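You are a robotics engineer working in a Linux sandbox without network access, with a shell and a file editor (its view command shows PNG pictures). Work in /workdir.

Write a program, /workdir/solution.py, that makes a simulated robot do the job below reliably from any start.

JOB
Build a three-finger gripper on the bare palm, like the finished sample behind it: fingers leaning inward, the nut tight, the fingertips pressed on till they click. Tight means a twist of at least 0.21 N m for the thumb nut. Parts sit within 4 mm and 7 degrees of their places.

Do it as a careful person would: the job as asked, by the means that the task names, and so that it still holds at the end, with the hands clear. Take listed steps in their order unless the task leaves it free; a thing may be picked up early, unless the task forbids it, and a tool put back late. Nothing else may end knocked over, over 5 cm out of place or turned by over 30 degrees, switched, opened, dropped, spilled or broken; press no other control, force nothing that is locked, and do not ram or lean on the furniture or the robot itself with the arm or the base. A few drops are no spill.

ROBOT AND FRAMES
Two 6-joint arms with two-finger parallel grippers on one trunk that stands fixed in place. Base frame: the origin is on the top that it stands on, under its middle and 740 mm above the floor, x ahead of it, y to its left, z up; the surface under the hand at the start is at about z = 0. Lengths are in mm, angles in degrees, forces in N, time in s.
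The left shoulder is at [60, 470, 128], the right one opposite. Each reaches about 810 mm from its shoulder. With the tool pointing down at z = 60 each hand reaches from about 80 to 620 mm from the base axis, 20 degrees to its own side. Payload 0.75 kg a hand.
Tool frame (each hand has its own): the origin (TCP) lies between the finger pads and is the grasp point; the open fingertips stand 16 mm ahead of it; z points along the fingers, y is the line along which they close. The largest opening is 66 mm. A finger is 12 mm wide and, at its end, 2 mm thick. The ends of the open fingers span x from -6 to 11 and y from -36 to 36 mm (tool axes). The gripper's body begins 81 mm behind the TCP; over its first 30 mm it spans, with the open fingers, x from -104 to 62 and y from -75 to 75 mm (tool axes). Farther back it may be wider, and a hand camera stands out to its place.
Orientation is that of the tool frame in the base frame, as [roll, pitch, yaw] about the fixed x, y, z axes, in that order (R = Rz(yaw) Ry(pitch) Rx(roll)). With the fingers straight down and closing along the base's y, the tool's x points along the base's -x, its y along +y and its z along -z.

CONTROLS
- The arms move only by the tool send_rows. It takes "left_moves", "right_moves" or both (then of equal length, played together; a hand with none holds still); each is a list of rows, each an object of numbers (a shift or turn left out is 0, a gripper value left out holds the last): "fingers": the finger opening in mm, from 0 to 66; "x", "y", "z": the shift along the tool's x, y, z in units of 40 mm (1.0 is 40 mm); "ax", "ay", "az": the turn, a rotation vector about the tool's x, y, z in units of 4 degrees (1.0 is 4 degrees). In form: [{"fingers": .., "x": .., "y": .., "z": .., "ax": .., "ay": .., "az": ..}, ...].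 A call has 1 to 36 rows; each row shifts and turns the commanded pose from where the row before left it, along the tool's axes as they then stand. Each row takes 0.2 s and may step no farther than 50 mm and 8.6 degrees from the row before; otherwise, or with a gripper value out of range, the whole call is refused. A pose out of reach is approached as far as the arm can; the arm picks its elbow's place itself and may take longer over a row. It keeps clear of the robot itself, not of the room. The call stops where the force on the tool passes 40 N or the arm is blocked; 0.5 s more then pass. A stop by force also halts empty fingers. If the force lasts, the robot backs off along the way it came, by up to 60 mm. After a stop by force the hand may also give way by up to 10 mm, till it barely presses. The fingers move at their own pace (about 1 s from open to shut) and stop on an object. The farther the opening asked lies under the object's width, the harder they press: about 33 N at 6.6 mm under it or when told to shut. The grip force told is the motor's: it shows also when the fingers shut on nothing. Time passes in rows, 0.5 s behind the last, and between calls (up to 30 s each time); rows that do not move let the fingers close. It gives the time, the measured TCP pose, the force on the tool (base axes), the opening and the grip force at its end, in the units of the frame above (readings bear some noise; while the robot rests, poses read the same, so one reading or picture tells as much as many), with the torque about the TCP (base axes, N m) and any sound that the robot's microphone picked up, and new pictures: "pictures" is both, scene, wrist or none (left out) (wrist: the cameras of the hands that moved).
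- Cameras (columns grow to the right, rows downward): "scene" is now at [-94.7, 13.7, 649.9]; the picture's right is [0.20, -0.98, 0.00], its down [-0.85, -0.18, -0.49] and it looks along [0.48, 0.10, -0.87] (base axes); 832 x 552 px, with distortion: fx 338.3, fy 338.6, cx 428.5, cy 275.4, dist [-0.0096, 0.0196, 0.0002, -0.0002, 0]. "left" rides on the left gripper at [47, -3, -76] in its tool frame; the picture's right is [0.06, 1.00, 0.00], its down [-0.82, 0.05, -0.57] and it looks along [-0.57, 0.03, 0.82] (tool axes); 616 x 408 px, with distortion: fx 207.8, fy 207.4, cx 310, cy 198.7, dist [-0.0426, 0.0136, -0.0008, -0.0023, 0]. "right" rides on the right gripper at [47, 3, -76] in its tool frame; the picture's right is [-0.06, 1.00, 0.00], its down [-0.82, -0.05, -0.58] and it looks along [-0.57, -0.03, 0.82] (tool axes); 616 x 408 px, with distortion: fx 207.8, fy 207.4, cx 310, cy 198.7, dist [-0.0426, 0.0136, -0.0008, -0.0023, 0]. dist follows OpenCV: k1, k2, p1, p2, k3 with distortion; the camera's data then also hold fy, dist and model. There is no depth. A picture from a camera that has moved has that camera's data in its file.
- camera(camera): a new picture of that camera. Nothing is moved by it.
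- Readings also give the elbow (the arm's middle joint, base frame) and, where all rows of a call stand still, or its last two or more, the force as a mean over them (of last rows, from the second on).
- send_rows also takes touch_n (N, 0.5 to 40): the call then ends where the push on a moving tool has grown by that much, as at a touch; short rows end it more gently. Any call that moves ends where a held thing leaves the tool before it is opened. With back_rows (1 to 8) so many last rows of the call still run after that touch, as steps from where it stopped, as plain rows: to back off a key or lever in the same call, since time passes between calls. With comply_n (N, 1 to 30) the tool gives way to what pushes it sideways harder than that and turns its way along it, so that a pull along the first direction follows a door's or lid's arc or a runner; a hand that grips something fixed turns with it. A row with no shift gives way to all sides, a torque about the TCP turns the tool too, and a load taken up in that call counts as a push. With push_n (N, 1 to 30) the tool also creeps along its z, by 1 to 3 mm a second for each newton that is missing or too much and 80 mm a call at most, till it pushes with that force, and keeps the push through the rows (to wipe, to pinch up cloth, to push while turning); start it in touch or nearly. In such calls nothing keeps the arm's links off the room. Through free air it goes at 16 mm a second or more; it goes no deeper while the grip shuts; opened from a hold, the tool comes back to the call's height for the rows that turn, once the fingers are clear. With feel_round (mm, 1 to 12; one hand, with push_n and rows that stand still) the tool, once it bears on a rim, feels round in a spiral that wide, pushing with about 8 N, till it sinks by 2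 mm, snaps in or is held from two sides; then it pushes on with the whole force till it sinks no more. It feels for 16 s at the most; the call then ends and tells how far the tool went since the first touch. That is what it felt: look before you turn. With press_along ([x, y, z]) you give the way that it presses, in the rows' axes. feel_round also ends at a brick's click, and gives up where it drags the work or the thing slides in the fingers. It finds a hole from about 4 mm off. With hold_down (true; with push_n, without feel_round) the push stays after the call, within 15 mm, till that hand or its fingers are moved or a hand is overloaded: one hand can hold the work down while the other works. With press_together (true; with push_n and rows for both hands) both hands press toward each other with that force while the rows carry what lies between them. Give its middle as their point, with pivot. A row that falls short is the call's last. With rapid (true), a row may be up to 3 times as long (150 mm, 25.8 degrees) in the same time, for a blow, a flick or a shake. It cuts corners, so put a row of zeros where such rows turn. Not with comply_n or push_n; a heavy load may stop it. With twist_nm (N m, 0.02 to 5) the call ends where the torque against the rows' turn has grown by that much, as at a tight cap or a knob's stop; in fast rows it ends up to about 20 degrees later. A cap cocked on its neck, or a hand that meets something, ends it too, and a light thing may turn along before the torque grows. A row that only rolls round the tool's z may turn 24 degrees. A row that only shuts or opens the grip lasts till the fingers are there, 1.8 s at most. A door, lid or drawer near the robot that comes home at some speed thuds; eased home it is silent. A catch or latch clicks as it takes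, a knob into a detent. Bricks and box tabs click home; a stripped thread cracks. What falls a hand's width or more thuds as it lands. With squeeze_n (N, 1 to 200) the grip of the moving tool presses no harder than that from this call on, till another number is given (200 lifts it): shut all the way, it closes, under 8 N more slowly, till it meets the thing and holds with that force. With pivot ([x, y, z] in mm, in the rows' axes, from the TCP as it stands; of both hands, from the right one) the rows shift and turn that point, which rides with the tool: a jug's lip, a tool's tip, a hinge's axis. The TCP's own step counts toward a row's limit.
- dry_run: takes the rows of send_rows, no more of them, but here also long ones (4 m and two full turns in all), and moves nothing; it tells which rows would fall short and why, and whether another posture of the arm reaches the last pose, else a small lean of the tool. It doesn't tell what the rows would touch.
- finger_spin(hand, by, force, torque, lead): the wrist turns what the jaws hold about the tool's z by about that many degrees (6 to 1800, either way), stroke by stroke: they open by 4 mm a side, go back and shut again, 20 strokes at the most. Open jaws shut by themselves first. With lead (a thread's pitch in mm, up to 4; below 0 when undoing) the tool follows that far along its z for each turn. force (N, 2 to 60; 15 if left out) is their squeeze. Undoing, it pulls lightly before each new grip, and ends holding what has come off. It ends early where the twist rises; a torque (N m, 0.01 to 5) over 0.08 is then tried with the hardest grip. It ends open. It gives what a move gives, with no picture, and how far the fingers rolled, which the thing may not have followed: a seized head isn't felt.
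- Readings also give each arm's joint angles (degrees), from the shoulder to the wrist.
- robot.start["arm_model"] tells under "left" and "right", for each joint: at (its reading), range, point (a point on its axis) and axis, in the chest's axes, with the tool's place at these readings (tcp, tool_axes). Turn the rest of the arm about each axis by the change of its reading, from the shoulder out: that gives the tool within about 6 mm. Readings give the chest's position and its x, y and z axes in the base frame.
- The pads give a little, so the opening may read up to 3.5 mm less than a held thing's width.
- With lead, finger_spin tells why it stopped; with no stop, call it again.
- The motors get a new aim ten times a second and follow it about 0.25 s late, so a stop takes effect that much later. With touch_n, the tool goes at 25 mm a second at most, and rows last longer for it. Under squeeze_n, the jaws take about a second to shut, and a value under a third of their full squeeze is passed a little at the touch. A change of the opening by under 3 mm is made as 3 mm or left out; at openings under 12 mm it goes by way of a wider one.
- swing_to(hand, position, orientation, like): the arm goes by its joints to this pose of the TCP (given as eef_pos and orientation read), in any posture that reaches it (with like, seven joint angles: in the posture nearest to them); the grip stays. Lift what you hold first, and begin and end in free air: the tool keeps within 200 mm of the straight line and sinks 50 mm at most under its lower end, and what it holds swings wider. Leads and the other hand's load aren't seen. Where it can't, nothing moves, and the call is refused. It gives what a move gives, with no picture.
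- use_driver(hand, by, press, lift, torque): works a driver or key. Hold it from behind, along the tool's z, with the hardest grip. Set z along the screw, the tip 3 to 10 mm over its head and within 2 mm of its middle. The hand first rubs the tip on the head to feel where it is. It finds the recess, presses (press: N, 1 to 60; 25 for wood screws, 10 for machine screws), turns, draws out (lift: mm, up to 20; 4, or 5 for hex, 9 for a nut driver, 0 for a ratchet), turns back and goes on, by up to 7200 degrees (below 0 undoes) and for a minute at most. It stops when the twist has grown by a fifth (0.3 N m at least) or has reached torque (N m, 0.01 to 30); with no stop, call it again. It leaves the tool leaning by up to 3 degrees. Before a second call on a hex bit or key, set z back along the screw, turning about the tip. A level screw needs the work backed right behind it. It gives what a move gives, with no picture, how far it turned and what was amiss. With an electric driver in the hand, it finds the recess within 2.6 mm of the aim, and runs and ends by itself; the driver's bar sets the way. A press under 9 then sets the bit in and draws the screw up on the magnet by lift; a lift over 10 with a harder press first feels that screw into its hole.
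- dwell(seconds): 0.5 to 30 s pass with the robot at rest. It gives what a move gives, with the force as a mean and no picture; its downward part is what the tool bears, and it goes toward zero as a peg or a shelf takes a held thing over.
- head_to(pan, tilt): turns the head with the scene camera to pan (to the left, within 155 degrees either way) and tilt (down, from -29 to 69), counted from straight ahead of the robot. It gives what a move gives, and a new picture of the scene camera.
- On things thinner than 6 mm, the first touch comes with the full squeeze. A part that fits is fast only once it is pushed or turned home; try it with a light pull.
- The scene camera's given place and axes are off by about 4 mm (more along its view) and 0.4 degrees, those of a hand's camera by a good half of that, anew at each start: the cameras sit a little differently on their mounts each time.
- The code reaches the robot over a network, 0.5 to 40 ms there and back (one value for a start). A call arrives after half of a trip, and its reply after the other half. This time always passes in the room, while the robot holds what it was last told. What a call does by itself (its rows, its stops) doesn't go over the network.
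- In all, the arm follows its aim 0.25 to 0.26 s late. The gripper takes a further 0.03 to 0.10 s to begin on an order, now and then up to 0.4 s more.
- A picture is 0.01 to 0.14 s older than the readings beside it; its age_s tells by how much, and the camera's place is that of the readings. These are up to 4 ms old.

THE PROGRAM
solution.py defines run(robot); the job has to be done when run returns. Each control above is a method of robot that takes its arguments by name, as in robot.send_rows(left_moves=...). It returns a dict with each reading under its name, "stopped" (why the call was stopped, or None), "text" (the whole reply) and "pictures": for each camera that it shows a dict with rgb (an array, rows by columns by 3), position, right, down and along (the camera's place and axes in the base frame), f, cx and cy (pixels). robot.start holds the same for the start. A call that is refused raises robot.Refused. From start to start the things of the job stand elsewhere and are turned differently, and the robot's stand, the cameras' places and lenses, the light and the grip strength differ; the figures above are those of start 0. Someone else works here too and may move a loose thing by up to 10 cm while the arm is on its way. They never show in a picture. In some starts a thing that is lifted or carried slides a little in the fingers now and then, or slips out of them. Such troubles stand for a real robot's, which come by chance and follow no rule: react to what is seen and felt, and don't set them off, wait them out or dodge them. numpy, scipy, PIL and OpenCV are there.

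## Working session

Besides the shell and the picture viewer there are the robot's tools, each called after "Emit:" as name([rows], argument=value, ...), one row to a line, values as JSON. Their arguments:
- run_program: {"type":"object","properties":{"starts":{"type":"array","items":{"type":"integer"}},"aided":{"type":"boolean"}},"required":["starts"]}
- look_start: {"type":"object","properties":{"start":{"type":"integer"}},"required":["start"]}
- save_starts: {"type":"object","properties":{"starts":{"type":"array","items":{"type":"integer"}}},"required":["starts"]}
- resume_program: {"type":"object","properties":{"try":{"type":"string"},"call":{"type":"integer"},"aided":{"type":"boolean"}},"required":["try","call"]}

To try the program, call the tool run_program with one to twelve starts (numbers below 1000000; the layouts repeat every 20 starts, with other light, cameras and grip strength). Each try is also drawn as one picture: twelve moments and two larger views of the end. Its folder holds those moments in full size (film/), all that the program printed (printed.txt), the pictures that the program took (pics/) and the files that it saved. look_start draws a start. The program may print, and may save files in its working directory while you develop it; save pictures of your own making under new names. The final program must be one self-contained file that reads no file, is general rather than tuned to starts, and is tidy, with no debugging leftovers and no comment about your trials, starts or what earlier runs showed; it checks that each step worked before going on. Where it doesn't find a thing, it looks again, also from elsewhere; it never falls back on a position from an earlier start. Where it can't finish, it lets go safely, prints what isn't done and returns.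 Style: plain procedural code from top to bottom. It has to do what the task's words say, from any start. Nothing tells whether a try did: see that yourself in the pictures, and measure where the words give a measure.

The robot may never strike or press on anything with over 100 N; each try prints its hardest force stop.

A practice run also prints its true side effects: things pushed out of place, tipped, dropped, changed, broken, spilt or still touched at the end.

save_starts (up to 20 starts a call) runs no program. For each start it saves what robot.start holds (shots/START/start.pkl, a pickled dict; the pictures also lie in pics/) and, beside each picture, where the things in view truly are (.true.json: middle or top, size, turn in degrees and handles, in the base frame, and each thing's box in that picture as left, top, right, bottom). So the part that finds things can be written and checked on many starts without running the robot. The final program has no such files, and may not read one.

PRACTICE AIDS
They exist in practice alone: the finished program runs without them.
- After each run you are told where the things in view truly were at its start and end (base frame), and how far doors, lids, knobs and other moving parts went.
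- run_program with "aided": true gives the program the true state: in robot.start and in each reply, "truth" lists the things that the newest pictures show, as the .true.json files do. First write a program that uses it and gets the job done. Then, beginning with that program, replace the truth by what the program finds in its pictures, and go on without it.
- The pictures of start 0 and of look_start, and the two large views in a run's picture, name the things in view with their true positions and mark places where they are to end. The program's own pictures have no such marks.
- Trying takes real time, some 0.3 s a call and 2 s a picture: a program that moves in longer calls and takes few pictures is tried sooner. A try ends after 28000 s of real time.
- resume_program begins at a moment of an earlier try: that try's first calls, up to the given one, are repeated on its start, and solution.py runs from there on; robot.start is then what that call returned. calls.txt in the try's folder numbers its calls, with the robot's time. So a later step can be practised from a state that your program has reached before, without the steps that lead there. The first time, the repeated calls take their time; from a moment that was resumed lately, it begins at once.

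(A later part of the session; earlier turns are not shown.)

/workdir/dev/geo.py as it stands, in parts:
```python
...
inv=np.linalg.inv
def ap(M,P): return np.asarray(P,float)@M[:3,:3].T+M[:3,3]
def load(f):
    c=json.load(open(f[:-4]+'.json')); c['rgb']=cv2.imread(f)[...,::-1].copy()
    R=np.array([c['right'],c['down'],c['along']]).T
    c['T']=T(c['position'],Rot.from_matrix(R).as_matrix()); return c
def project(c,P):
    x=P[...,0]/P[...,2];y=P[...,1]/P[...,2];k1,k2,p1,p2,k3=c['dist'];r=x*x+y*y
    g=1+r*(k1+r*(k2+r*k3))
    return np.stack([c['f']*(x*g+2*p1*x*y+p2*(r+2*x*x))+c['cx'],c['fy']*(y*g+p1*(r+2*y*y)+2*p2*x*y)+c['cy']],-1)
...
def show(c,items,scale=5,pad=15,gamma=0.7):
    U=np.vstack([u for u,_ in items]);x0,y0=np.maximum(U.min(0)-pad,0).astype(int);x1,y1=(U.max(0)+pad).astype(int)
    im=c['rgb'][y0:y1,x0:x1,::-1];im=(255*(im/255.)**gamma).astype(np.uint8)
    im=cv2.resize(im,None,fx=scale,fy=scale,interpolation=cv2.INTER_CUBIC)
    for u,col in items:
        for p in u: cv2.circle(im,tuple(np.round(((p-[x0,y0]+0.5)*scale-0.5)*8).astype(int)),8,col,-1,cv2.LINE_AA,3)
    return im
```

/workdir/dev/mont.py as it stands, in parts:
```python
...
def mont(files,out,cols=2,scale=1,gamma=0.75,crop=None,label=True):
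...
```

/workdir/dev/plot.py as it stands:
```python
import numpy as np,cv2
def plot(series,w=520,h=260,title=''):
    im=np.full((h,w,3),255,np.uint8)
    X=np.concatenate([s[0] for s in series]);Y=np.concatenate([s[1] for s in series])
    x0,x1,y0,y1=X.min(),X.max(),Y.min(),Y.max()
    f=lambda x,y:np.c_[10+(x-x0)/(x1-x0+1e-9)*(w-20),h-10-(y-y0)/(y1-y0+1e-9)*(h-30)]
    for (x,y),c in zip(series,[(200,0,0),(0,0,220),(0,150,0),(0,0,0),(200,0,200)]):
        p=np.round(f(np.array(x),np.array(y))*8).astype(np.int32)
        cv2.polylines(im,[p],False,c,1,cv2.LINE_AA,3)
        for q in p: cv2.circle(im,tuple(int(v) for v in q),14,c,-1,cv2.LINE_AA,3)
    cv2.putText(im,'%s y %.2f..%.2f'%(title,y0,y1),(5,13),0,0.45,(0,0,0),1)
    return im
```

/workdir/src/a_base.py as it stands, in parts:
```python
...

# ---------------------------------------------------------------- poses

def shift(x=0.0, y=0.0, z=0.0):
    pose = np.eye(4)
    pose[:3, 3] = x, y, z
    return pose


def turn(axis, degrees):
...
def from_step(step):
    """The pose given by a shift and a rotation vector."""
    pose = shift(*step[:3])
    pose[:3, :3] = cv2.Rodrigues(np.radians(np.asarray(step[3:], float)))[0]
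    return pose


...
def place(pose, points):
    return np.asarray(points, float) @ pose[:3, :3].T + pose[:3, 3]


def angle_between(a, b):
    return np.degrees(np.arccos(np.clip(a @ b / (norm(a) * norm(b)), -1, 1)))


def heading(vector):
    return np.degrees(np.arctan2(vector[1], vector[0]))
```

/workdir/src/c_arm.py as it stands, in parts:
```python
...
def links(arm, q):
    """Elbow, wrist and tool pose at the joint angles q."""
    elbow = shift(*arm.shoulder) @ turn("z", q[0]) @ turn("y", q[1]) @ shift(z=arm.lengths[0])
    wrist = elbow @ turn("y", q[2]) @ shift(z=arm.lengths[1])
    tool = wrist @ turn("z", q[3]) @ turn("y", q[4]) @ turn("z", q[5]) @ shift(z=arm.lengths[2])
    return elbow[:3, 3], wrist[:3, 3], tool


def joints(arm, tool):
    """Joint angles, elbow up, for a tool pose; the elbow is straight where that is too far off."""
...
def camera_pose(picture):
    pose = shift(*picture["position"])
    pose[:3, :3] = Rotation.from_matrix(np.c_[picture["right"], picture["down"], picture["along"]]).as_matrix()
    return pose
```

Emit:
run_program(starts=[3])

```text
start 3: the program ran to its end; ended at 150 s after 144 calls; force stops 0; side effects: none; picture: runs/009_start3/film.png
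truly, at the start (base frame, mm): gripper palm middle [278.0, -44.0, 48.0], turned 151.0 degrees; clamp plate middle [305.0, 119.0, 11.0], turned -151.0 degrees; knuckle middle [432.0, 97.0, 19.0], turned 28.0 degrees; gripper finger middle [390.0, -191.0, 55.0], turned -76.0 degrees; knuckle middle [444.0, 19.0, 19.0], turned 25.0 degrees; gripper finger middle [403.0, -245.0, 55.0], turned -76.0 degrees; knuckle middle [341.0, 335.0, 19.0], turned -72.0 degrees; gripper finger middle [416.0, -298.0, 55.0], turned -76.0 degrees; thumb nut middle [213.0, 122.0, 8.0], turned 84.0 degrees; rubber fingertip middle [142.0, -103.0, 14.0], turned -67.0 degrees; rubber fingertip middle [274.0, -207.0, 14.0], turned -107.0 degrees; rubber fingertip middle [104.0, -301.0, 14.0], turned -65.0 degrees; finger holder middle [404.0, -248.0, 12.0], turned -76.0 degrees
truly, at the end (base frame, mm): gripper palm middle [278.0, -44.0, 48.0], turned 151.0 degrees; clamp plate middle [305.0, 119.0, 11.0], turned -151.0 degrees; knuckle middle [432.0, 97.0, 19.0], turned 28.0 degrees; gripper finger middle [390.0, -191.0, 55.0], turned -76.0 degrees; knuckle middle [444.0, 19.0, 19.0], turned 25.0 degrees; gripper finger middle [403.0, -245.0, 55.0], turned -76.0 degrees; knuckle middle [341.0, 335.0, 19.0], turned -72.0 degrees; gripper finger middle [416.0, -298.0, 55.0], turned -76.0 degrees; thumb nut middle [213.0, 122.0, 8.0], turned 84.0 degrees; rubber fingertip middle [142.0, -103.0, 14.0], turned -67.0 degrees; rubber fingertip middle [274.0, -207.0, 14.0], turned -107.0 degrees; rubber fingertip middle [104.0, -301.0, 14.0], turned -65.0 degrees; finger holder middle [404.0, -248.0, 12.0], turned -76.0 degrees; safety goggles middle [590.0, -540.0, 37.0], turned -77.0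 degrees
```

```bash
cd /workdir; python3 - <<'E'
import pickle,numpy as np,sys,cv2,glob
sys.path.insert(0,'dev')
from plot import plot
np.set_printoptions(suppress=True,precision=2,linewidth=200)
log=pickle.load(open(sorted(glob.glob('runs/*/log.pkl'))[-1],'rb'))
R=sum(log.values(),[]);print({k:len(v) for k,v in log.items()})
A=np.array([r[1][:3,3] for r in R]);P=np.array([r[2][:3,3] for r in R]);D=np.array([r[3] for r in R]);Q=np.array([r[4] for r in R]);n=np.arange(len(R))
a=np.vstack([plot([(n,A[:,j]-A[0,j]),(n,P[:,j]-A[0,j])],900,380,'xyz'[j]) for j in range(3)])
b=np.vstack([plot([(n,D[:,j]-D[0,j]),(n,Q[:,j]-D[0,j])],900,190,f'j{j}') for j in range(6)])
cv2.imwrite('/tmp/a.png',np.hstack([a,b]))
E
```

```text
{'zero': 12, 'tiny': 14, 'small': 14, 'one': 14, 'five': 14, 'five5': 14, 'fivestill': 14, 'z20': 14, 'ramp': 30}
```

View /tmp/a.png

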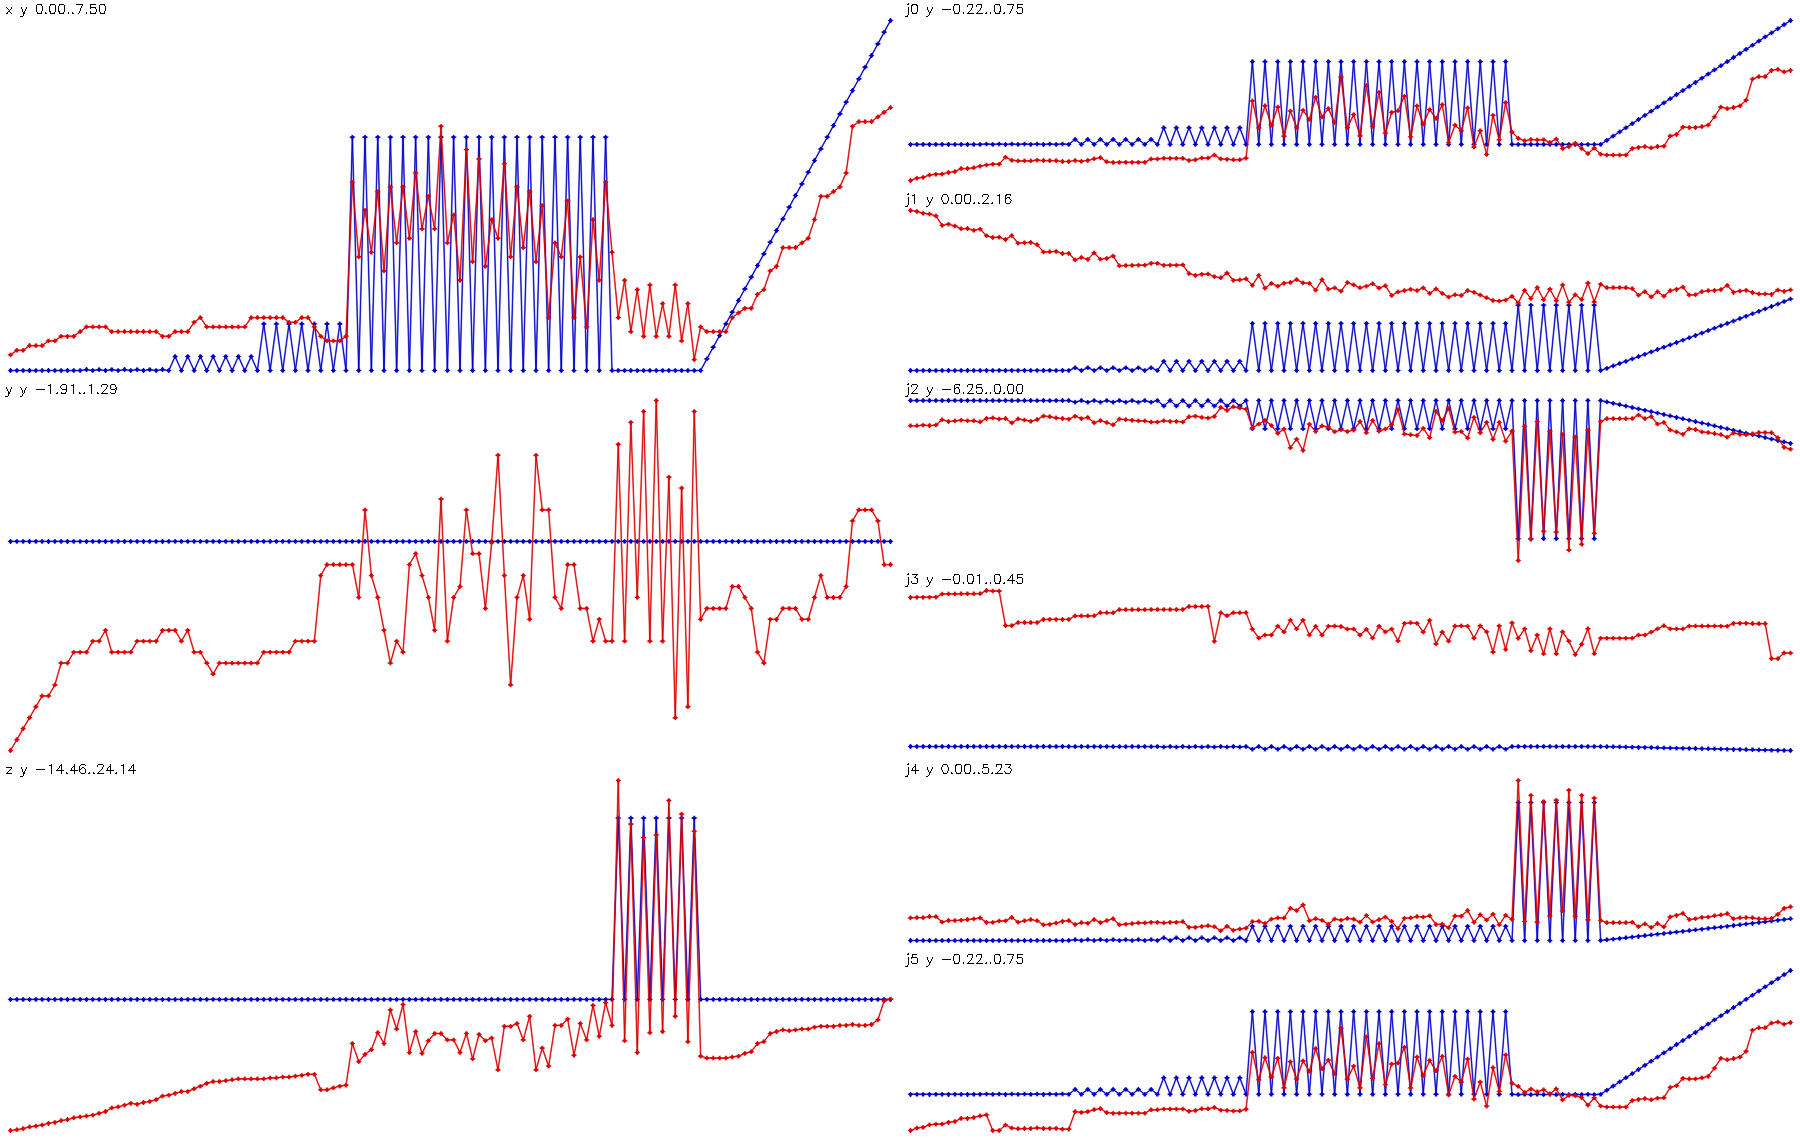

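```bash
cd /workdir; cat src/[a-c]_*.py > /tmp/core.py; python3 - <<'E'
import pickle,sys
sys.path.insert(0,'/tmp')
from core import *
np.set_printoptions(suppress=True,precision=2,linewidth=200)
log,sh,le=pickle.load(open('runs/007_start12/log.pkl','rb'))
a=Record(shoulder=sh,lengths=le)
def jac(q):
    T=links(a,q)[2];J=[]
    for d in np.eye(6)*.01:
        U=links(a,q+d)[2];J.append(np.r_[U[:3,3]-T[:3,3],Rotation.from_matrix(U[:3,:3]@T[:3,:3].T).as_rotvec()*1000]/np.radians(.01)/1000)
    return np.array(J)
X=[];Y=[]
for aim,read,F,M in log:
    q=joints(a,read);tau=jac(q)@np.r_[F,M];d=q-joints(a,aim);X.append(d);Y.append(tau);print(read[:3,3],F,d,tau)
X=np.array(X);Y=np.array(Y)
print([np.polyfit(X[:,j],Y[:,j],1).round(3) for j in range(6)])
for f in ('runs/008_start12/log.pkl','runs/008_start3/log.pkl'):
  for s,q0,rec,a.shoulder,a.lengths in pickle.load(open(f,'rb')):
    X=np.array([r[2]-r[1] for r in rec]);Y=np.array([jac(q0)@np.r_[r[3],r[4]] for r in rec])
    print(s,np.array([np.polyfit(X[:,j],Y[:,j],1)[0] for j in range(6)]),np.array([np.corrcoef(X[:,j],Y[:,j])[0,1] for j in range(6)]),Y.std(0))
E
```

```text
[330.5  28.9  28.8] [ 1.8 -1.4 -0.1] [-0.13  2.11 -0.34  0.93  0.79 -0.51] [ 0.43 -0.07 -0.51  0.13 -0.34 -0.01]
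[332.2  26.7  27.7] [ 2.8 -4.1  0.2] [-0.09  1.86 -0.67  0.91  0.57 -0.48] [ 0.15 -0.5  -1.44  0.05 -0.89 -0.02]
[332.3  26.5  26.1] [ 1.5 -3.   0.1] [-0.08  1.4  -0.51  0.9   0.48 -0.48] [-0.15 -0.29 -0.93 -0.04 -0.57  0.  ]
[332.7  25.6  24.6] [ 1.3 -2.2 -0.3] [-0.13  1.   -0.49  1.    0.35 -0.58] [-0.01  0.   -0.58 -0.01 -0.4  -0.01]
[333.   25.   23.2] [ 0.8 -2.4  0.2] [-0.13  0.67 -0.62  1.    0.5  -0.69] [-0.25 -0.22 -0.66 -0.11 -0.35 -0.05]
[333.5  24.5  21.6] [ 1.7 -1.9  1.6] [-0.11  0.28 -0.58  0.99  0.46 -0.68] [ 0.21 -1.07 -1.19  0.07 -0.48  0.03]
[333.8  24.4  18.6] [-0.1  0.   1.2] [-0.09  0.03 -0.54  0.99  0.46 -0.66] [-0.06 -0.52 -0.23 -0.    0.1   0.02]
[333.9  24.   16.8] [ 0.1  1.6 10.7] [-0.1  -0.14 -0.87  1.    0.97 -0.69] [ 0.49 -5.18 -2.42  0.2   0.43 -0.01]
[333.9  24.1  16.8] [-3.2  2.8 17.9] [-0.09 -0.77 -0.74  0.99  1.17 -0.69] [-0.65 -8.49 -3.51 -0.23  1.04 -0.01]
[333.9  24.1  16.8] [-6.6  6.7 22.2] [-0.09 -1.25 -0.88  0.99  1.69 -0.7 ] [ -1.09 -10.03  -3.04  -0.4    2.15  -0.02]
[333.8  24.2  16.8] [-7.2 10.8 27.1] [-0.09 -1.84 -0.82  0.99  2.02 -0.71] [ -0.26 -12.09  -3.21  -0.08   2.92   0.01]
[333.8  24.2  16.8] [-10.2  16.1  33.6] [-0.09 -2.28 -1.05  1.    2.69 -0.73] [ -0.1  -14.61  -3.01  -0.03   4.26  -0.04]
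[array([-7.29, -0.85]), array([ 3.54, -4.74]), array([5.12, 1.73]), array([-1.15,  1.08]), array([ 2.13, -1.51]), array([ 0.01, -0.  ])]
left [0.66 0.22 0.84 0.04 0.15 0.05] [0.23 0.36 0.33 0.04 0.05 0.35] [0.3  0.57 0.96 0.12 0.76 0.02]
right [ 0.07  0.45  1.45  0.35  0.19 -0.01] [ 0.06  0.77  0.79  0.4   0.11 -0.05] [0.16 0.45 0.66 0.1  0.29 0.02]
left [0.26 0.2  0.23 0.22 0.27 0.04] [0.11 0.3  0.11 0.22 0.11 0.36] [0.29 0.64 0.99 0.11 0.75 0.02]
right [0.09 0.41 1.32 0.1  0.13 0.  ] [0.08 0.68 0.81 0.12 0.08 0.03] [0.15 0.41 0.66 0.1  0.31 0.02]
```

```bash
cd /workdir; python3 - <<'E'
import sys,json,cv2,numpy as np
sys.path.insert(0,'dev')
from geo import *
import mont
rows=[]
for s in range(20):
    c=load(f'shots/{s}/pics/000_scene.png');t=json.load(open(f'shots/{s}/pics/000_scene.true.json'))['things']
    im=c['rgb'].astype(float);g=(im[...,1]>1.15*im[...,0])&(im[...,1]>1.08*im[...,2])&(im[...,1]>50)
    print(s,np.median(im[g],0),round(g.mean(),2),np.round(np.median(abs(im-cv2.GaussianBlur(im,(0,0),1.5))[g])*1.48,1),end=' | ')
    tiles=[]
    for k in ('palm','plate','knuckle','nut','fingertip','finger'):
        x=[x for x in t if x['name'].split()[-1]==k][0];u=project(c,ap(inv(c['T']),x['centre']));h=44 if k=='palm' else 22
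        tiles.append(cv2.resize(cv2.getRectSubPix(c['rgb'][...,::-1].copy(),(2*h,2*h),tuple(u)),(132,132),interpolation=cv2.INTER_CUBIC))
    rows.append(np.hstack(tiles))
cv2.imwrite('/tmp/a.png',np.hstack([np.vstack(rows[:10]),np.vstack(rows[10:])]))
E
```

```text
0 [71. 99. 78.] 0.34 0.9 | 1 [72. 93. 68.] 0.38 1.4 | 2 [ 79. 106.  84.] 0.45 1.3 | 3 [61. 87. 70.] 0.49 1.1 | 4 [ 71. 101.  81.] 0.39 0.9 | 5 [ 76. 101.  80.] 0.41 0.8 | 6 [68. 94. 73.] 0.45 1.9 | 7 [65. 99. 80.] 0.61 1.2 | 8 [ 70. 107.  94.] 0.36 1.0 | 9 [ 76. 107.  86.] 0.34 1.5 | 10 [67. 92. 71.] 0.35 1.0 | 11 [66. 91. 72.] 0.45 1.0 | 12 [ 78. 106.  80.] 0.36 1.0 | 13 [ 74. 102.  78.] 0.38 1.2 | 14 [ 74. 100.  76.] 0.36 1.3 | 15 [ 73. 101.  81.] 0.42 1.5 | 16 [ 81. 103.  77.] 0.37 0.9 | 17 [71. 94. 68.] 0.45 1.6 | 18 [66. 93. 77.] 0.43 0.8 | 19 [61. 87. 69.] 0.46 2.0 | 
```

View /tmp/a.png

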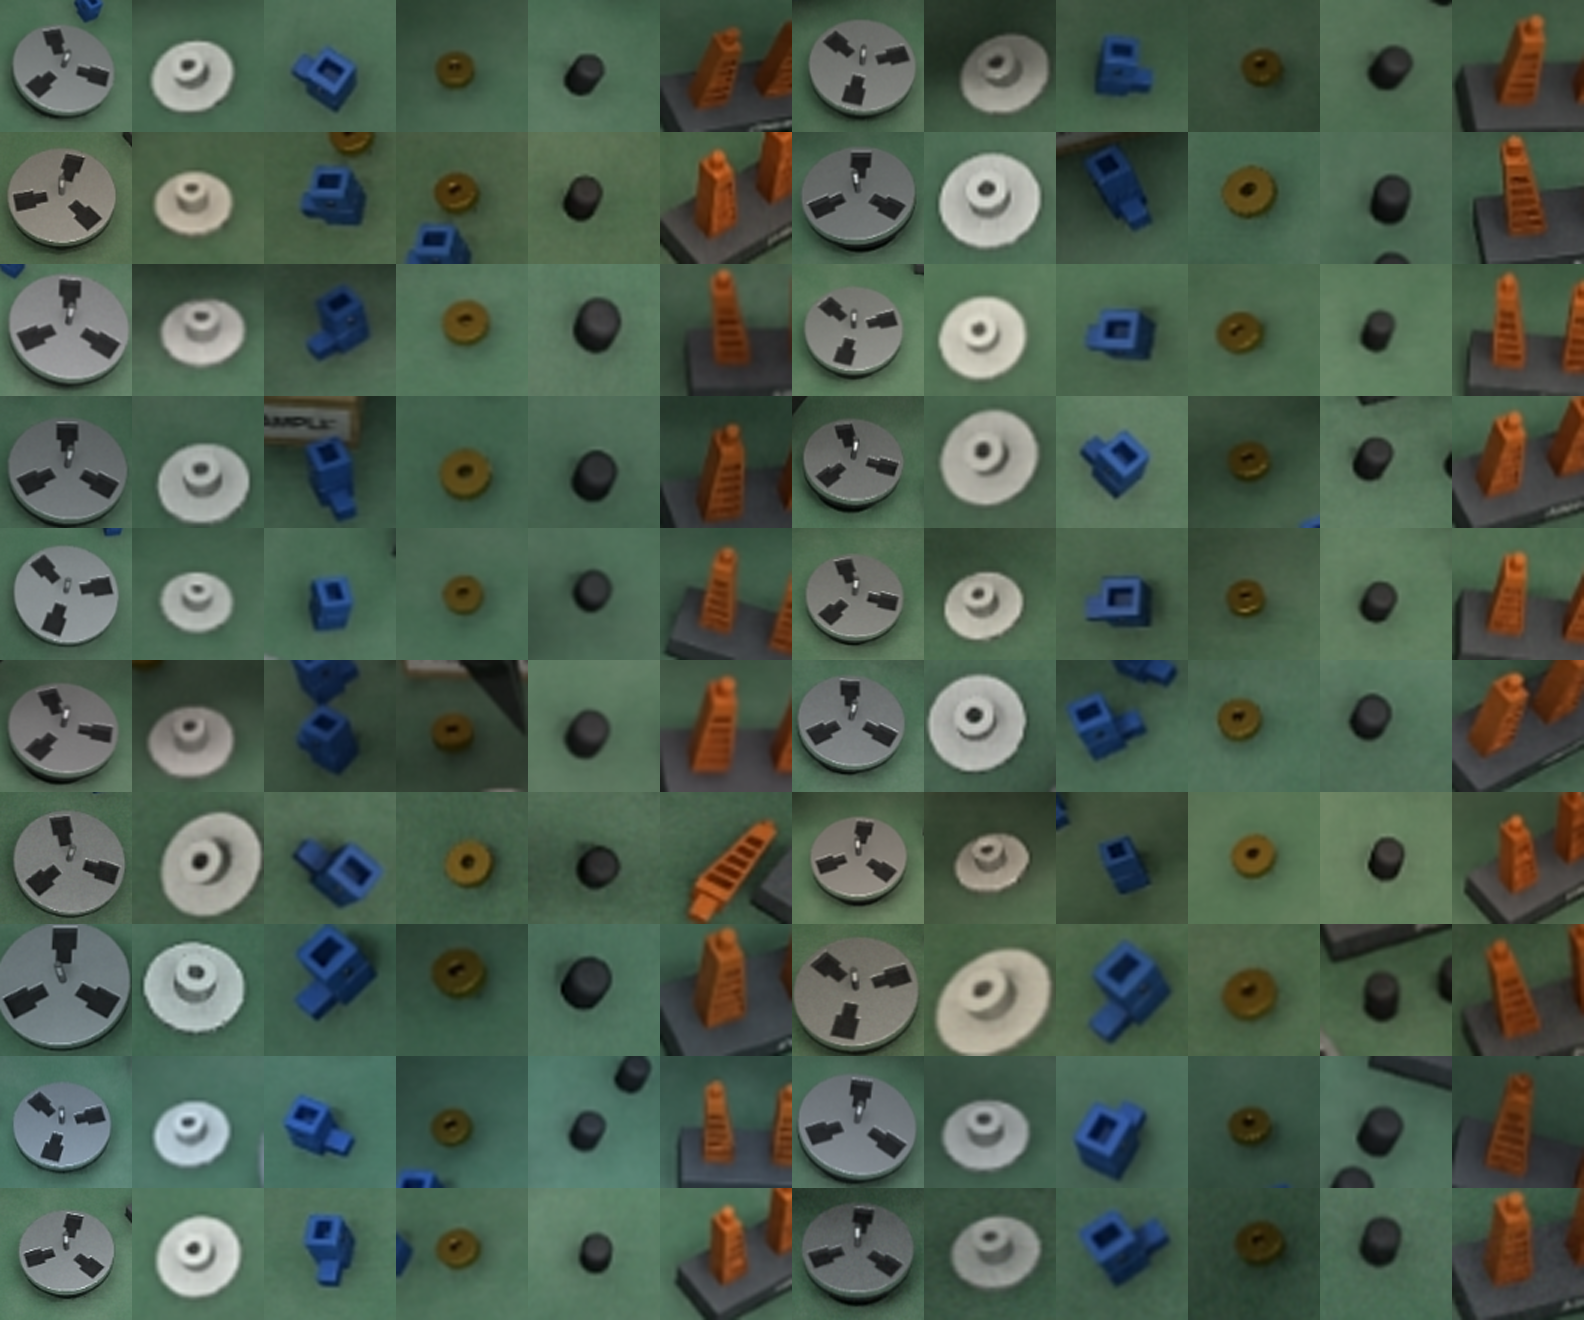

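```bash
cd /workdir; cat > src/b_shapes.py <<'E'
# ---------------------------------------------------------------- shapes

def block(x0, x1, half_y, z0, z1):
    corners = ((x0, -half_y), (x1, -half_y), (x1, half_y), (x0, half_y))
    return np.array([[x, y, z] for z in (z0, z1) for x, y in corners], float)


def ring(radius, z, count=24, x=0.0):
    """Edge samples round a level circle. A sample is a point and the piece of edge that it stands for."""
    a = np.linspace(0, 2 * np.pi, count, endpoint=False)
    spokes = radius * np.c_[np.cos(a), np.sin(a), 0 * a]
    return np.c_[spokes + [x, 0, z], np.cross([0, 0, a[1]], spokes)]


def lathe(*profile, x=0.0):
    """Corners of a convex round body with the profile (radius, z), ..."""
    return np.vstack([ring(radius, z, 20, x)[:, :3] for radius, z in profile])


def line(a, b, spacing=2.5):
    """Edge samples along a straight edge."""
    a, b = np.array(a, float), np.array(b, float)
    count = max(1, int(norm(b - a) / spacing))
    along = (np.arange(count)[:, None] + 1) / (count + 1)
    return np.c_[a + along * (b - a), np.tile((b - a) / count, (count, 1))]


def outline(corners, spacing=2.5):
    return np.vstack([line(a, b, spacing) for a, b in zip(corners, np.roll(corners, -1, axis=0))])


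def prism_edges(corners, spacing=2.5):
    low, high = np.split(corners, 2)
    return np.vstack([outline(low, spacing), outline(high, spacing)] + [line(a, b, spacing) for a, b in zip(low, high)])


def place_edges(pose, edges):
    return np.c_[place(pose, edges[:, :3]), edges[:, 3:] @ pose[:3, :3].T]


def planes_of(corners):
    return np.unique(np.round(ConvexHull(corners).equations, 5), axis=0)


def make_shape(solids, edges=(), rounds=(), spacing=5.0, colour=None, sides=(), period=360):
    """A body made of convex solids.

    Rounds are upright cylinders (radius, z0, z1, x) whose flanks show as edges. Sides are the directions
    that can point down when it has fallen over. Turned by the period about its z, it looks the same.
    """
    planes = [planes_of(solid) for solid in solids]
    skin = list(solids)
    for solid, faces in zip(solids, planes):
        axes = [np.linspace(a, b, int((b - a) / spacing) + 2) for a, b in zip(solid.min(0), solid.max(0))]
        grid = np.stack(np.meshgrid(*axes), -1).reshape(-1, 3)
        depth = (grid @ faces[:, :3].T + faces[:, 3]).max(1)
        skin.append(grid[(depth < 0.01) & (depth > -0.8 * spacing)])
    corners = np.vstack(solids)
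    middle = (corners.min(0) + corners.max(0)) / 2
    rests = []
    for down in ((0, 0, -1), *sides):
        rest = turn("y", -angle_between(np.array(down), np.array([0, 0, -1])) * -1) @ turn("z", -heading(down))
        rests.append(shift(*-place(rest, middle)[:2], -place(rest, corners)[:, 2].min()) @ rest)
    return Record(solids=solids, planes=planes, edges=np.vstack([np.zeros((0, 6)), *edges]), rounds=rounds,
                  skin=np.vstack(skin), corners=corners, middle=middle, colour=colour, rests=rests, period=period,
                  radius=norm(corners - middle, axis=1).max())


PALM_TOP = 58.5
STUD_TOP = 96.0
PEG_X = -12.0


def palm_shape():
    half = [(19.2, 8.05), (35.3, 8.05), (35.3, 13.1), (61.7, 13.1)]
    pocket = [[x, -y, PALM_TOP] for x, y in half] + [[x, y, PALM_TOP] for x, y in half[::-1]]
    edges = [ring(69, PALM_TOP, 110), ring(69, PALM_TOP - 11.5, 40)]
    edges += [outline(place(turn("z", a), pocket), 3.2) for a in (0, 120, 240)]
    solids = [lathe((69, 38), (69, PALM_TOP)), lathe((52, 0), (52, 38)), lathe((4, PALM_TOP), (4, STUD_TOP))]
    return make_shape(solids, edges, [(4, PALM_TOP, STUD_TOP - 2, 0)], 7, "grey", period=120)


def knuckle_shape():
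    body, toe = block(-12.1, 12.1, 12, 0, 37.8), block(-28.2, -11, 6.9, 0, 11.3)
    toe_edges = prism_edges(toe)
    edges = [prism_edges(body), toe_edges[toe_edges[:, 0] < -13], outline(block(-7.9, 7.9, 6, 0, 37.8)[4:], 2)]
    sides = [(0, 1, 0), (0, -1, 0), (1, 0, 0), (-26.5, 0, 16.1), (0, 0, 1)]
    return make_shape([body, toe], edges, colour="blue", sides=sides)


def finger_shape():
    def ends(z, inset=0.0):
        rise = max(0.0, z - 24.8) / 65.4
        return -12.2 - 7.0 * rise + inset, 12.0 - 17.6 * rise - inset

    def face(y, heights, inset=0.0):
        return [[ends(z, inset)[0], y, z] for z in heights] + [[ends(z, inset)[1], y, z] for z in heights[::-1]]

    half = 8.2
    tenon, foot = block(-6.8, 6.8, 4.8, 0, 19), block(*ends(18), half, 18, 24.8)
    blade = np.array(face(-half, (24.8, 90.2)) + face(half, (24.8, 90.2)))
    tenon_edges = prism_edges(tenon)
    edges = [tenon_edges[tenon_edges[:, 2] < 17], ring(4, 98, 12, PEG_X)]
    edges += [outline(np.array(face(y, (18, 24.8, 90.2))), 3) for y in (-half, half)]
    edges += [line([x, -half, z], [x, half, z]) for z in (18, 90.2) for x in ends(z)]
    edges += [outline(np.array(face(y, (z, z + 7.45), 2.75)), 4) for y in (-half, half) for z in 25.2 + 10.5 * np.arange(5)]
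    sides = [(0, 1, 0), (0, -1, 0), (65.4, 0, 17.6), (-72.2, 0, -7)]
    return make_shape([tenon, foot, blade, lathe((4, 90), (4, 98), x=PEG_X)], edges, [(4, 90.2, 97, PEG_X)],
                      colour="orange", sides=sides)


SHAPES = {
    "palm": palm_shape(),
    "knuckle": knuckle_shape(),
    "finger": finger_shape(),
    "plate": make_shape([lathe((29, 0), (29, 5.4)), lathe((11.9, 5), (11.9, 22))],
                        [ring(29, 5.4, 60), ring(11.9, 22, 28), ring(11.9, 5.4, 28), ring(4.6, 22, 16), ring(29, 0, 30)],
                        [(11.9, 5.4, 22, 0)], colour="white", sides=[(0, 0, 1), (16.6, 0, 17.1)], period=0),
    "nut": make_shape([lathe((14.8, 5), (14.8, 15)), lathe((7.5, 0), (7.5, 6))],
                      [ring(14.8, 15, 40), ring(14.8, 5, 40), ring(4.9, 15, 16), ring(7.5, 0, 20)],
                      [(14.8, 5, 15, 0)], colour="brass", sides=[(0, 0, 1), (1, 0, 0)], period=0),
    "tip": make_shape([lathe((11, 0), (11, 23), (8, 27))], [ring(11, 0, 40), ring(10, 25, 30)], [(11, 0, 23, 0)],
                      colour="black", sides=[(1, 0, 0)], period=0),
    "holder": make_shape([block(-85, 85, 28, 0, 24)], [prism_edges(block(-85, 85, 28, 0, 24), 6)], spacing=8,
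                         colour="grey", period=180),
    "sample": make_shape([block(-80, 80, 80, 0, 45), lathe((72, 45), (72, 130), (52, 230))], spacing=15),
    "mast": make_shape([lathe((58, 0), (58, 14)), block(-36, 36, 36, 0, 70), block(-22, 22, 22, 0, 600)], spacing=12),
}

# One jaw, with y counted outward from its gripping face, and the rest of the hand.
JAW = np.array([[x, y, z] for z, xs, ys in ((16.5, (-1.6, 8.2), (0, 2.2)), (-14, (-12.5, 14.5), (1.5, 15)),
                                            (-44, (-25, 28), (4, 27)), (-81, (-24, 26), (6, 27)))
                for x in xs for y in ys], float)
JAW_EDGES = np.vstack([line((8.2, 0, 16), (-1.6, 0, 16), 1.5), line((-2.5, 0.25, 13.5), (-19, 4.8, -32), 2),
                       line((8.5, 2.8, 14.5), (13.7, 13.8, -11.3), 2)])
HAND = [block(-30, 30, 78, -125, -81), block(-106, 0, 26, -135, -81), block(20, 64, 12, -95, -64),
        block(-35, 35, 35, -225, -110)]


E
sed -i 's/turn("y", -angle_between(np.array(down), np.array(\[0, 0, -1\])) \* -1)/turn("y", angle_between(np.array(down), -UP))/' src/b_shapes.py
python3 - <<'E'
import re
p='/workdir/src/a_base.py';s=open(p).read()
s=s.replace("# ---------------------------------------------------------------- poses\n\n","# ---------------------------------------------------------------- poses\n\nUP = np.array([0.0, 0.0, 1.0])\n\n\n")
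open(p,'w').write(s)
E
cat > src/d_vision.py <<'E'


# ---------------------------------------------------------------- pictures

MAT_COLOUR = np.array([72, 100, 77], np.float32)


def ramp(values, zero, one):
    return np.clip((values - zero) / (one - zero), 0, 1)


def make_view(picture, pose, hand=()):
    """A picture, its camera's pose, the bodies of the hand in front of it, and maps of its colours and edges."""
    rgb = picture["rgb"].astype(np.float32)
    smooth = cv2.GaussianBlur(rgb, (0, 0), 0.8)
    few = smooth[::4, ::4].reshape(-1, 3)
    green = few[(few[:, 1] > 1.17 * few[:, 0]) & (few[:, 1] > 1.08 * few[:, 2]) & (few[:, 1] > 35)]
    mat = np.median(green, axis=0) if len(green) > 200 else MAT_COLOUR
    r, g, b = cv2.split(smooth * (MAT_COLOUR / mat))
    blue, warm = ramp((b - g) / (g + 15), 0.12, 0.3), ramp((r - b) / (r + 15), 0.25, 0.45)
    red = ramp((r - g) / (r + 5), 0.26, 0.4)
    grey = ramp((2 * g - r - b) / (2 * g + 10), 0.16, 0.08) * (1 - blue) * (1 - warm)
    colours = dict(blue=blue, orange=warm * red, brass=warm * (1 - red), grey=grey, black=grey * ramp(g, 85, 65),
                   white=grey * ramp(g, 75, 100), wood=ramp((r - b) / (r + 15), 0.15, 0.25) * (1 - red))
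    gx, gy = cv2.Sobel(smooth, -1, 1, 0, scale=1 / 8), cv2.Sobel(smooth, -1, 0, 1, scale=1 / 8)
    xx, yy, xy = (gx * gx).sum(2), (gy * gy).sum(2), (gx * gy).sum(2)
    grain = float(np.sqrt(np.median((xx + yy)[::4, ::4])))
    floor = xx + yy + (2 + 1.5 * grain) ** 2
    ways = cv2.GaussianBlur(np.dstack([(xx - yy) / floor, 2 * xy / floor]), (0, 0), 0.8)
    return Record(rgb=rgb, pose=pose, back=inv(pose), hand=list(hand), colours=colours, ways=ways, grain=grain,
                  size=np.array(rgb.shape[1::-1]), focal=np.array([picture["f"], picture["fy"]]),
                  centre=np.array([picture["cx"], picture["cy"]]), dist=np.array(picture["dist"], float))


def project(view, points):
    local = place(view.back, points)
    x, y = np.clip(local[..., :2] / np.maximum(local[..., 2:], 3), -3, 3).T
    k1, k2, p1, p2, _ = view.dist
    r = np.minimum(x * x + y * y, 4)
    gain = 1 + r * (k1 + r * k2)
    bent = [x * gain + 2 * p1 * x * y + p2 * (r + 2 * x * x), y * gain + p1 * (r + 2 * y * y) + 2 * p2 * x * y]
    return np.array(bent).T * view.focal + view.centre


def at_height(view, pixel, z):
    """The point at height z that shows in that pixel."""
    lens = np.array([[view.focal[0], 0, view.centre[0]], [0, view.focal[1], view.centre[1]], [0, 0, 1]])
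    ray = view.pose[:3, :3] @ np.append(cv2.undistortPoints(np.array([[pixel]], float), lens, view.dist), 1)
    return view.pose[:3, 3] + ray * (z - view.pose[2, 3]) / min(ray[2], -0.01)


def silhouette(view, bodies, grow=0):
    """A mask of where these bodies, each a shape and its pose, would show."""
    mask = np.zeros(view.size[::-1], np.uint8)
    for shape, pose in bodies:
        for solid in shape.solids:
            corners = place(pose, solid)
            if place(view.back, corners)[:, 2].max() > 20:
                hull = cv2.convexHull(np.round(project(view, corners) * 16).astype(np.int32))
                cv2.fillConvexPoly(mask, hull, 255, cv2.LINE_AA, 4)
    mask = (mask > 215).astype(np.uint8)
    return cv2.dilate(mask, np.ones((2 * grow + 1,) * 2, np.uint8)) if grow else mask


def hidden(points, eye, shape, pose, swell):
    """Which points the shape, swollen by that much, hides from the eye."""
    points, eye = place(inv(pose), points), place(inv(pose), eye)
    covered = np.zeros(len(points), bool)
    rays, to_middle = points - eye, shape.middle - eye
    near = norm(np.cross(rays, to_middle), axis=1) < (shape.radius + swell) * norm(rays, axis=1)
    for faces in shape.planes if near.any() else ():
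        a, b = points[near] @ faces[:, :3].T + faces[:, 3] - swell, faces[:, :3] @ eye + faces[:, 3] - swell
        t = a / np.where(a == b, 1e-9, a - b)
        enters, leaves = np.where((a > 0) & (b <= 0), t, 0).max(1), np.where((a <= 0) & (b > 0), t, 1).min(1)
        covered[near] |= (enters < leaves) & ~((a > 0) & (b > 0)).any(1)
    return covered


def visible_edges(view, bodies, others):
    """The edge samples of these bodies that the camera can see."""
    eye, edges = view.pose[:3, 3], []
    for shape, pose in bodies:
        local = [shape.edges]
        for radius, z0, z1, x in shape.rounds:
            towards = place(inv(pose), eye)[:2] - [x, 0]
            spread = np.degrees(np.arccos(min(1, radius / norm(towards))))
            for side in (-spread, spread):
                local.append(place_edges(shift(x) @ turn("z", heading(towards) + side),
                                         line((radius, 0, z0), (radius, 0, z1), 1.5)))
        edges.append(place_edges(pose, np.vstack(local)))
    edges = np.vstack(edges)
    pixels = project(view, edges[:, :3])
    edges = edges[((pixels > 4) & (pixels < view.size - 5)).all(1) & (place(view.back, edges[:, :3])[:, 2] > 15)]
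    for group, swell in ((bodies, -0.25), (others, 0.4), (view.hand, 0.7)):
        for shape, pose in group:
            edges = edges[~hidden(edges[:, :3], eye, shape, pose, swell)]
    return edges


def edge_pixels(view, edges):
    """Pixel, normal and weight of each edge sample."""
    pixels = project(view, edges[:, :3])
    along = (project(view, edges[:, :3] + 0.01 * edges[:, 3:]) - pixels) * 100
    length = norm(along, axis=1) + 1e-9
    return pixels, along[:, ::-1] * [-1, 1] / length[:, None], np.minimum(length / 3, 1)


def nearest_steps(view, pixels, normals, reach):
    """How far along each normal the likeliest step in colour lies, and how clear it is (0 to 1)."""
    offsets = np.arange(-reach - 1, reach + 1.01, 0.25)
    profile = 0
    for aside in (-1, 0, 1):
        spots = (pixels + aside * normals[:, ::-1] * [1, -1])[:, None] + offsets[:, None] * normals[:, None]
        profile = profile + cv2.remap(view.rgb, spots.astype(np.float32), None, cv2.INTER_CUBIC, None, cv2.BORDER_REPLICATE)
    steps, offsets = norm(profile[:, 6:] - profile[:, :-6], axis=2) / 3, offsets[3:-3]
    peaks = np.pad((steps[:, 1:-1] > steps[:, :-2]) & (steps[:, 1:-1] >= steps[:, 2:]), ((0, 0), (1, 1)))
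    merit = peaks * np.minimum(steps, 40) * np.exp(-(offsets / reach) ** 2)
    best = np.clip(merit.argmax(1), 1, len(offsets) - 2)
    before, top, after = (steps[np.arange(len(best)), best + i] for i in (-1, 0, 1))
    fine = np.clip(0.5 * (before - after) / (before - 2 * top + after - 1e-9), -1, 1)
    return offsets[best] + 0.25 * fine, ramp(top, 3 + 1.5 * view.grain, 8 + 3 * view.grain) * (merit.max(1) > 0)


def pixel_rates(view, points, frame):
    """How the points' pixels move with each of the six small steps in the frame."""
    pixels = project(view, points)
    slides = np.stack([(project(view, points + 0.01 * axis) - pixels) * 100 for axis in frame[:3, :3].T], -1)
    return np.dstack([slides, np.radians(np.cross(place(inv(frame), points)[:, None], slides))])


def moved(bodies, change):
    return [(shape, change @ pose) for shape, pose in bodies]


def fit_edges(view, bodies, others, frame, doubt, start=np.zeros(6), reaches=(3, 2, 1.5, 1.5)):
    """Moves the bodies as one till their edges lie on the picture's.

    The doubt says how far they may be off, as six steps in the frame. Returns the change of pose, the share
    and the amount of visible edge that agrees, and how firmly the picture holds each step.
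    """
    step, firmness, share, amount = np.array(start, float), np.zeros((6, 6)), 0.0, 0.0
    prior = np.diag(1 / np.square(doubt))
    for reach in reaches:
        change = frame @ from_step(step) @ inv(frame)
        edges = visible_edges(view, moved(bodies, change), others)
        if len(edges) < 8:
            return Record(change=change, share=0.0, amount=0.0, firmness=firmness)
        pixels, normals, weights = edge_pixels(view, edges)
        offsets, clear = nearest_steps(view, pixels, normals, reach)
        rates = np.einsum("ni,nij->nj", normals, pixel_rates(view, edges[:, :3], frame @ shift(*step[:3])))
        more = np.zeros(6)
        for width in (reach / 2, reach / 4, max(0.35, reach / 6)):
            trust = 2 * weights * clear / (1 + ((offsets - rates @ more) / width) ** 2)
            firmness = rates.T @ (rates * trust[:, None])
            more = np.linalg.solve(firmness + prior, rates.T @ (trust * offsets) - prior @ step)
        step += more
        amount = weights @ (clear * (abs(offsets - rates @ more) < 0.7))
        share = amount / weights.sum()
    return Record(change=frame @ from_step(step) @ inv(frame), share=share, amount=amount, firmness=firmness)


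def evidence(view, colour, others):
    """For each pixel: whether it has the colour (1 to -1, 0 where something else explains it), and its edge's way."""
    has = 2 * view.colours[colour] - 1
    alike = [(shape, pose) for shape, pose in others if shape.colour == colour or colour in ("grey", "black", "white")]
    has[silhouette(view, alike, 1) > 0] *= 0.0
    has[(silhouette(view, others) > 0) & (has < 0)] *= 0.5
    layers = np.dstack([has, view.ways])
    layers[silhouette(view, view.hand, 1) > 0] = 0
    return cv2.copyMakeBorder(layers, 64, 64, 64, 64, cv2.BORDER_CONSTANT)


def best_shift(view, layers, bodies, others, reach):
    """Slides the bodies' look over the picture. Returns the best shift and its scores for colour and edges."""
    mask = silhouette(view, bodies)
    x, y, width, height = cv2.boundingRect(cv2.dilate(mask, None))
    edges = visible_edges(view, bodies, others)
    if width < 4 or height < 4 or len(edges) < 8:
        return Record(shift=np.zeros(2), score=-1.0, area=0.0, length=0.0, colour=0.0, edge=0.0)
    pixels, normals, weights = edge_pixels(view, edges)
    look = np.zeros((height, width, 3), np.float32)
    look[..., 0] = mask[y:y + height, x:x + width]
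    area, length = look[..., 0].sum(), weights.sum()
    columns, rows = np.clip(np.round(pixels).astype(int) - [x, y], 0, [width - 1, height - 1]).T
    way = np.c_[normals[:, 0] ** 2 - normals[:, 1] ** 2, 2 * normals[:, 0] * normals[:, 1]]
    np.add.at(look[..., 1:], (rows, columns), way * weights[:, None] * area / length)
    patch = layers[y + 64 - reach:y + 64 + height + reach, x + 64 - reach:x + 64 + width + reach]
    _, _, _, (dx, dy) = cv2.minMaxLoc(cv2.matchTemplate(patch, look, cv2.TM_CCORR))
    sums = (patch[dy:dy + height, dx:dx + width] * look).sum((0, 1))
    return Record(shift=np.array([dx, dy]) - reach, area=area, length=length, colour=sums[0],
                  edge=sums[1:].sum() * length / area)


def best_fit(view, guesses, others, doubt, reach, axes=np.eye(4), keep=3):
    """Of several guesses, each a list of bodies, the one that best explains the picture once it is fitted.

    The doubt counts along the given axes, about the first body's middle; reach is in pixels.
    """
    shape = guesses[0][0][0]
    layers = evidence(view, shape.colour, others)
    matches = [best_shift(view, layers, bodies, others, reach) for bodies in guesses]
    area, length = max(m.area for m in matches) + 1, max(m.length for m in matches) + 1

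    def merit(match):
        return match.colour / area + (match.edge - 0.2 * match.length) / length

    fits = []
    for match, bodies in sorted(zip(matches, guesses), key=lambda pair: -merit(pair[0]))[:keep]:
        frame = axes.copy()
        frame[:3, 3] = place(bodies[0][1], shape.middle)
        seen = visible_edges(view, bodies, others)
        rates = pixel_rates(view, seen[:, :3].mean(0, keepdims=True) if len(seen) else frame[None, :3, 3], frame)[0]
        gain = rates.T * np.square(doubt)[:, None]
        fit = fit_edges(view, bodies, others, frame, doubt, gain @ np.linalg.solve(rates @ gain + np.eye(2), match.shift),
                        (5, 3, 2, 1.5, 1.5) if area > 5000 else (3, 2, 1.5, 1.5))
        fit.pose = fit.change @ bodies[0][1]
        match = best_shift(view, layers, moved(bodies, fit.change), others, 0)
        fit.merit = merit(match) + (fit.amount - 0.4 * match.length) / length
        fit.frame = frame
        fits.append(fit)
    fit = max(fits, key=lambda fit: fit.merit)
    inside = silhouette(view, [(shape, fit.pose)]) > 0
    around = (silhouette(view, [(shape, fit.pose)], 4) > 0) & (silhouette(view, [(shape, fit.pose)], 1) == 0)
    has = layers[64:-64, 64:-64, 0]
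    fit.cover = np.maximum(has[inside], 0).sum() / (abs(has[inside]).sum() + 0.1 * inside.sum() + 1)
    fit.spill = np.maximum(has[around], 0).sum() / (around.sum() + 1)
    return fit
E
cat > dev/core.sh <<'E'
#!/bin/bash
cat /workdir/src/[a-y]_*.py > /workdir/dev/core.py
E
chmod +x dev/core.sh; dev/core.sh; cd dev; python3 -c "
from core import *
for k,s in SHAPES.items(): print(k,len(s.edges),len(s.skin),[np.round((r[:3,:3].T@-UP),2).tolist() for r in s.rests])"
```

```text
palm 273 1357 [[0.0, 0.0, -1.0]]
knuckle 200 308 [[0.0, 0.0, -1.0], [0.0, 1.0, -0.0], [0.0, -1.0, -0.0], [1.0, 0.0, -0.0], [-0.85, 0.0, 0.52], [0.0, 0.0, 1.0]]
finger 280 456 [[0.0, 0.0, -1.0], [0.0, 1.0, -0.0], [0.0, -1.0, -0.0], [0.97, 0.0, 0.26], [-1.0, 0.0, -0.1]]
plate 162 463 [[0.0, 0.0, -1.0], [0.0, 0.0, 1.0], [0.7, 0.0, 0.72]]
nut 116 235 [[0.0, 0.0, -1.0], [0.0, 0.0, 1.0], [1.0, 0.0, -0.0]]
tip 70 148 [[0.0, 0.0, -1.0], [1.0, 0.0, -0.0]]
holder 164 896 [[0.0, 0.0, -1.0]]
sample 0 1070 [[0.0, 0.0, -1.0]]
mast 0 1393 [[0.0, 0.0, -1.0]]
```

```bash
cd /workdir/dev; cat > lib.py <<'E'
import json,glob,pickle,sys,time
from core import *
import mont
np.set_printoptions(suppress=True,precision=2,linewidth=200)
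def picture(f):
    c=json.load(open(f[:-4]+'.json')); c['rgb']=cv2.imread(f)[...,::-1].copy(); return c
def view_of(f,hand=()):
    c=picture(f); return make_view(c,camera_pose(c),hand)
KIND={'gripper palm':'palm','clamp plate':'plate','knuckle':'knuckle','gripper finger':'finger','thumb nut':'nut','rubber fingertip':'tip','finger holder':'holder'}
def true_pose(t):
    k=KIND[t['name']];P=shift(*t['centre'])@turn('z',t['yaw'])
    m={'palm':(0,0,48),'plate':(0,0,11),'knuckle':(-8,0,19),'finger':(-3.5,0,49),'nut':(0,0,7.5),'tip':(0,0,13.5),'holder':(0,0,12)}[k]
    P=P@shift(*-np.array(m,float))
    if k=='palm':P=P@turn('z',90)
    return k,P
def draw(view,groups,others=(),scale=4,pad=12,gamma=0.75,box=None):
    U=[project(view,visible_edges(view,b,others)[:,:3]) for b in groups]
    A=np.vstack(U+[project(view,place(b[0][1],b[0][0].corners)) for b in groups])
    x0,y0=np.clip(A.min(0)-pad,0,view.size-20).astype(int);x1,y1=np.clip(A.max(0)+pad,20,view.size).astype(int)
    if box is not None:x0,y0,x1,y1=box
    if scale>50: scale=scale/max(x1-x0,y1-y0)
    im=(255*(view.rgb[y0:y1,x0:x1,::-1]/255.)**gamma).astype(np.uint8)
    im=cv2.resize(im,None,fx=scale,fy=scale,interpolation=cv2.INTER_CUBIC)
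    for u,col in zip(U,itertools.cycle([(0,0,255),(0,255,255),(255,0,255),(255,255,0)])):
        for p in u: cv2.circle(im,tuple(np.round(((p-[x0,y0]+0.5)*scale-0.5)*8).astype(int)),6 if scale<2.5 else 8,col,-1,cv2.LINE_AA,3)
    return im
E
python3 - <<'E'
from lib import *
ims=[]
for f in ['../runs/007_start12/pics/003_scene.png','../runs/003_start0/pics/002_scene.png']+[f'../shots/{s}/pics/000_scene.png' for s in (3,5,7,9,16,19)]:
    v=view_of(f)
    X,Y=np.meshgrid(np.arange(800,380,-1.),np.arange(400,-200,-1.),indexing='ij')
    u=project(v,np.stack([X,Y,0*X],-1).reshape(-1,3)).reshape(*X.shape,2).astype(np.float32)
    im=cv2.remap(v.rgb[...,::-1].copy(),u,None,cv2.INTER_CUBIC).clip(0,255);im=(255*(im/255)**.7).astype(np.uint8)
    for x in range(400,800,50): cv2.line(im,(0,800-x),(15,800-x),(0,255,255));cv2.putText(im,str(x),(16,804-x),0,.35,(0,255,255))
    for y in range(-150,400,50): cv2.line(im,(400-y,405),(400-y,420),(0,255,255));cv2.putText(im,str(y),(390-y,402),0,.35,(0,255,255))
    ims.append(im)
ims.append(cv2.resize(cv2.imread('../runs/007_start12/pics/003_scene.png')[50:190,340:460],None,fx=3,fy=3,interpolation=cv2.INTER_CUBIC))
mont.mont(ims,'/tmp/a.png',3,1,1)
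E
```

```text
(no output)
```

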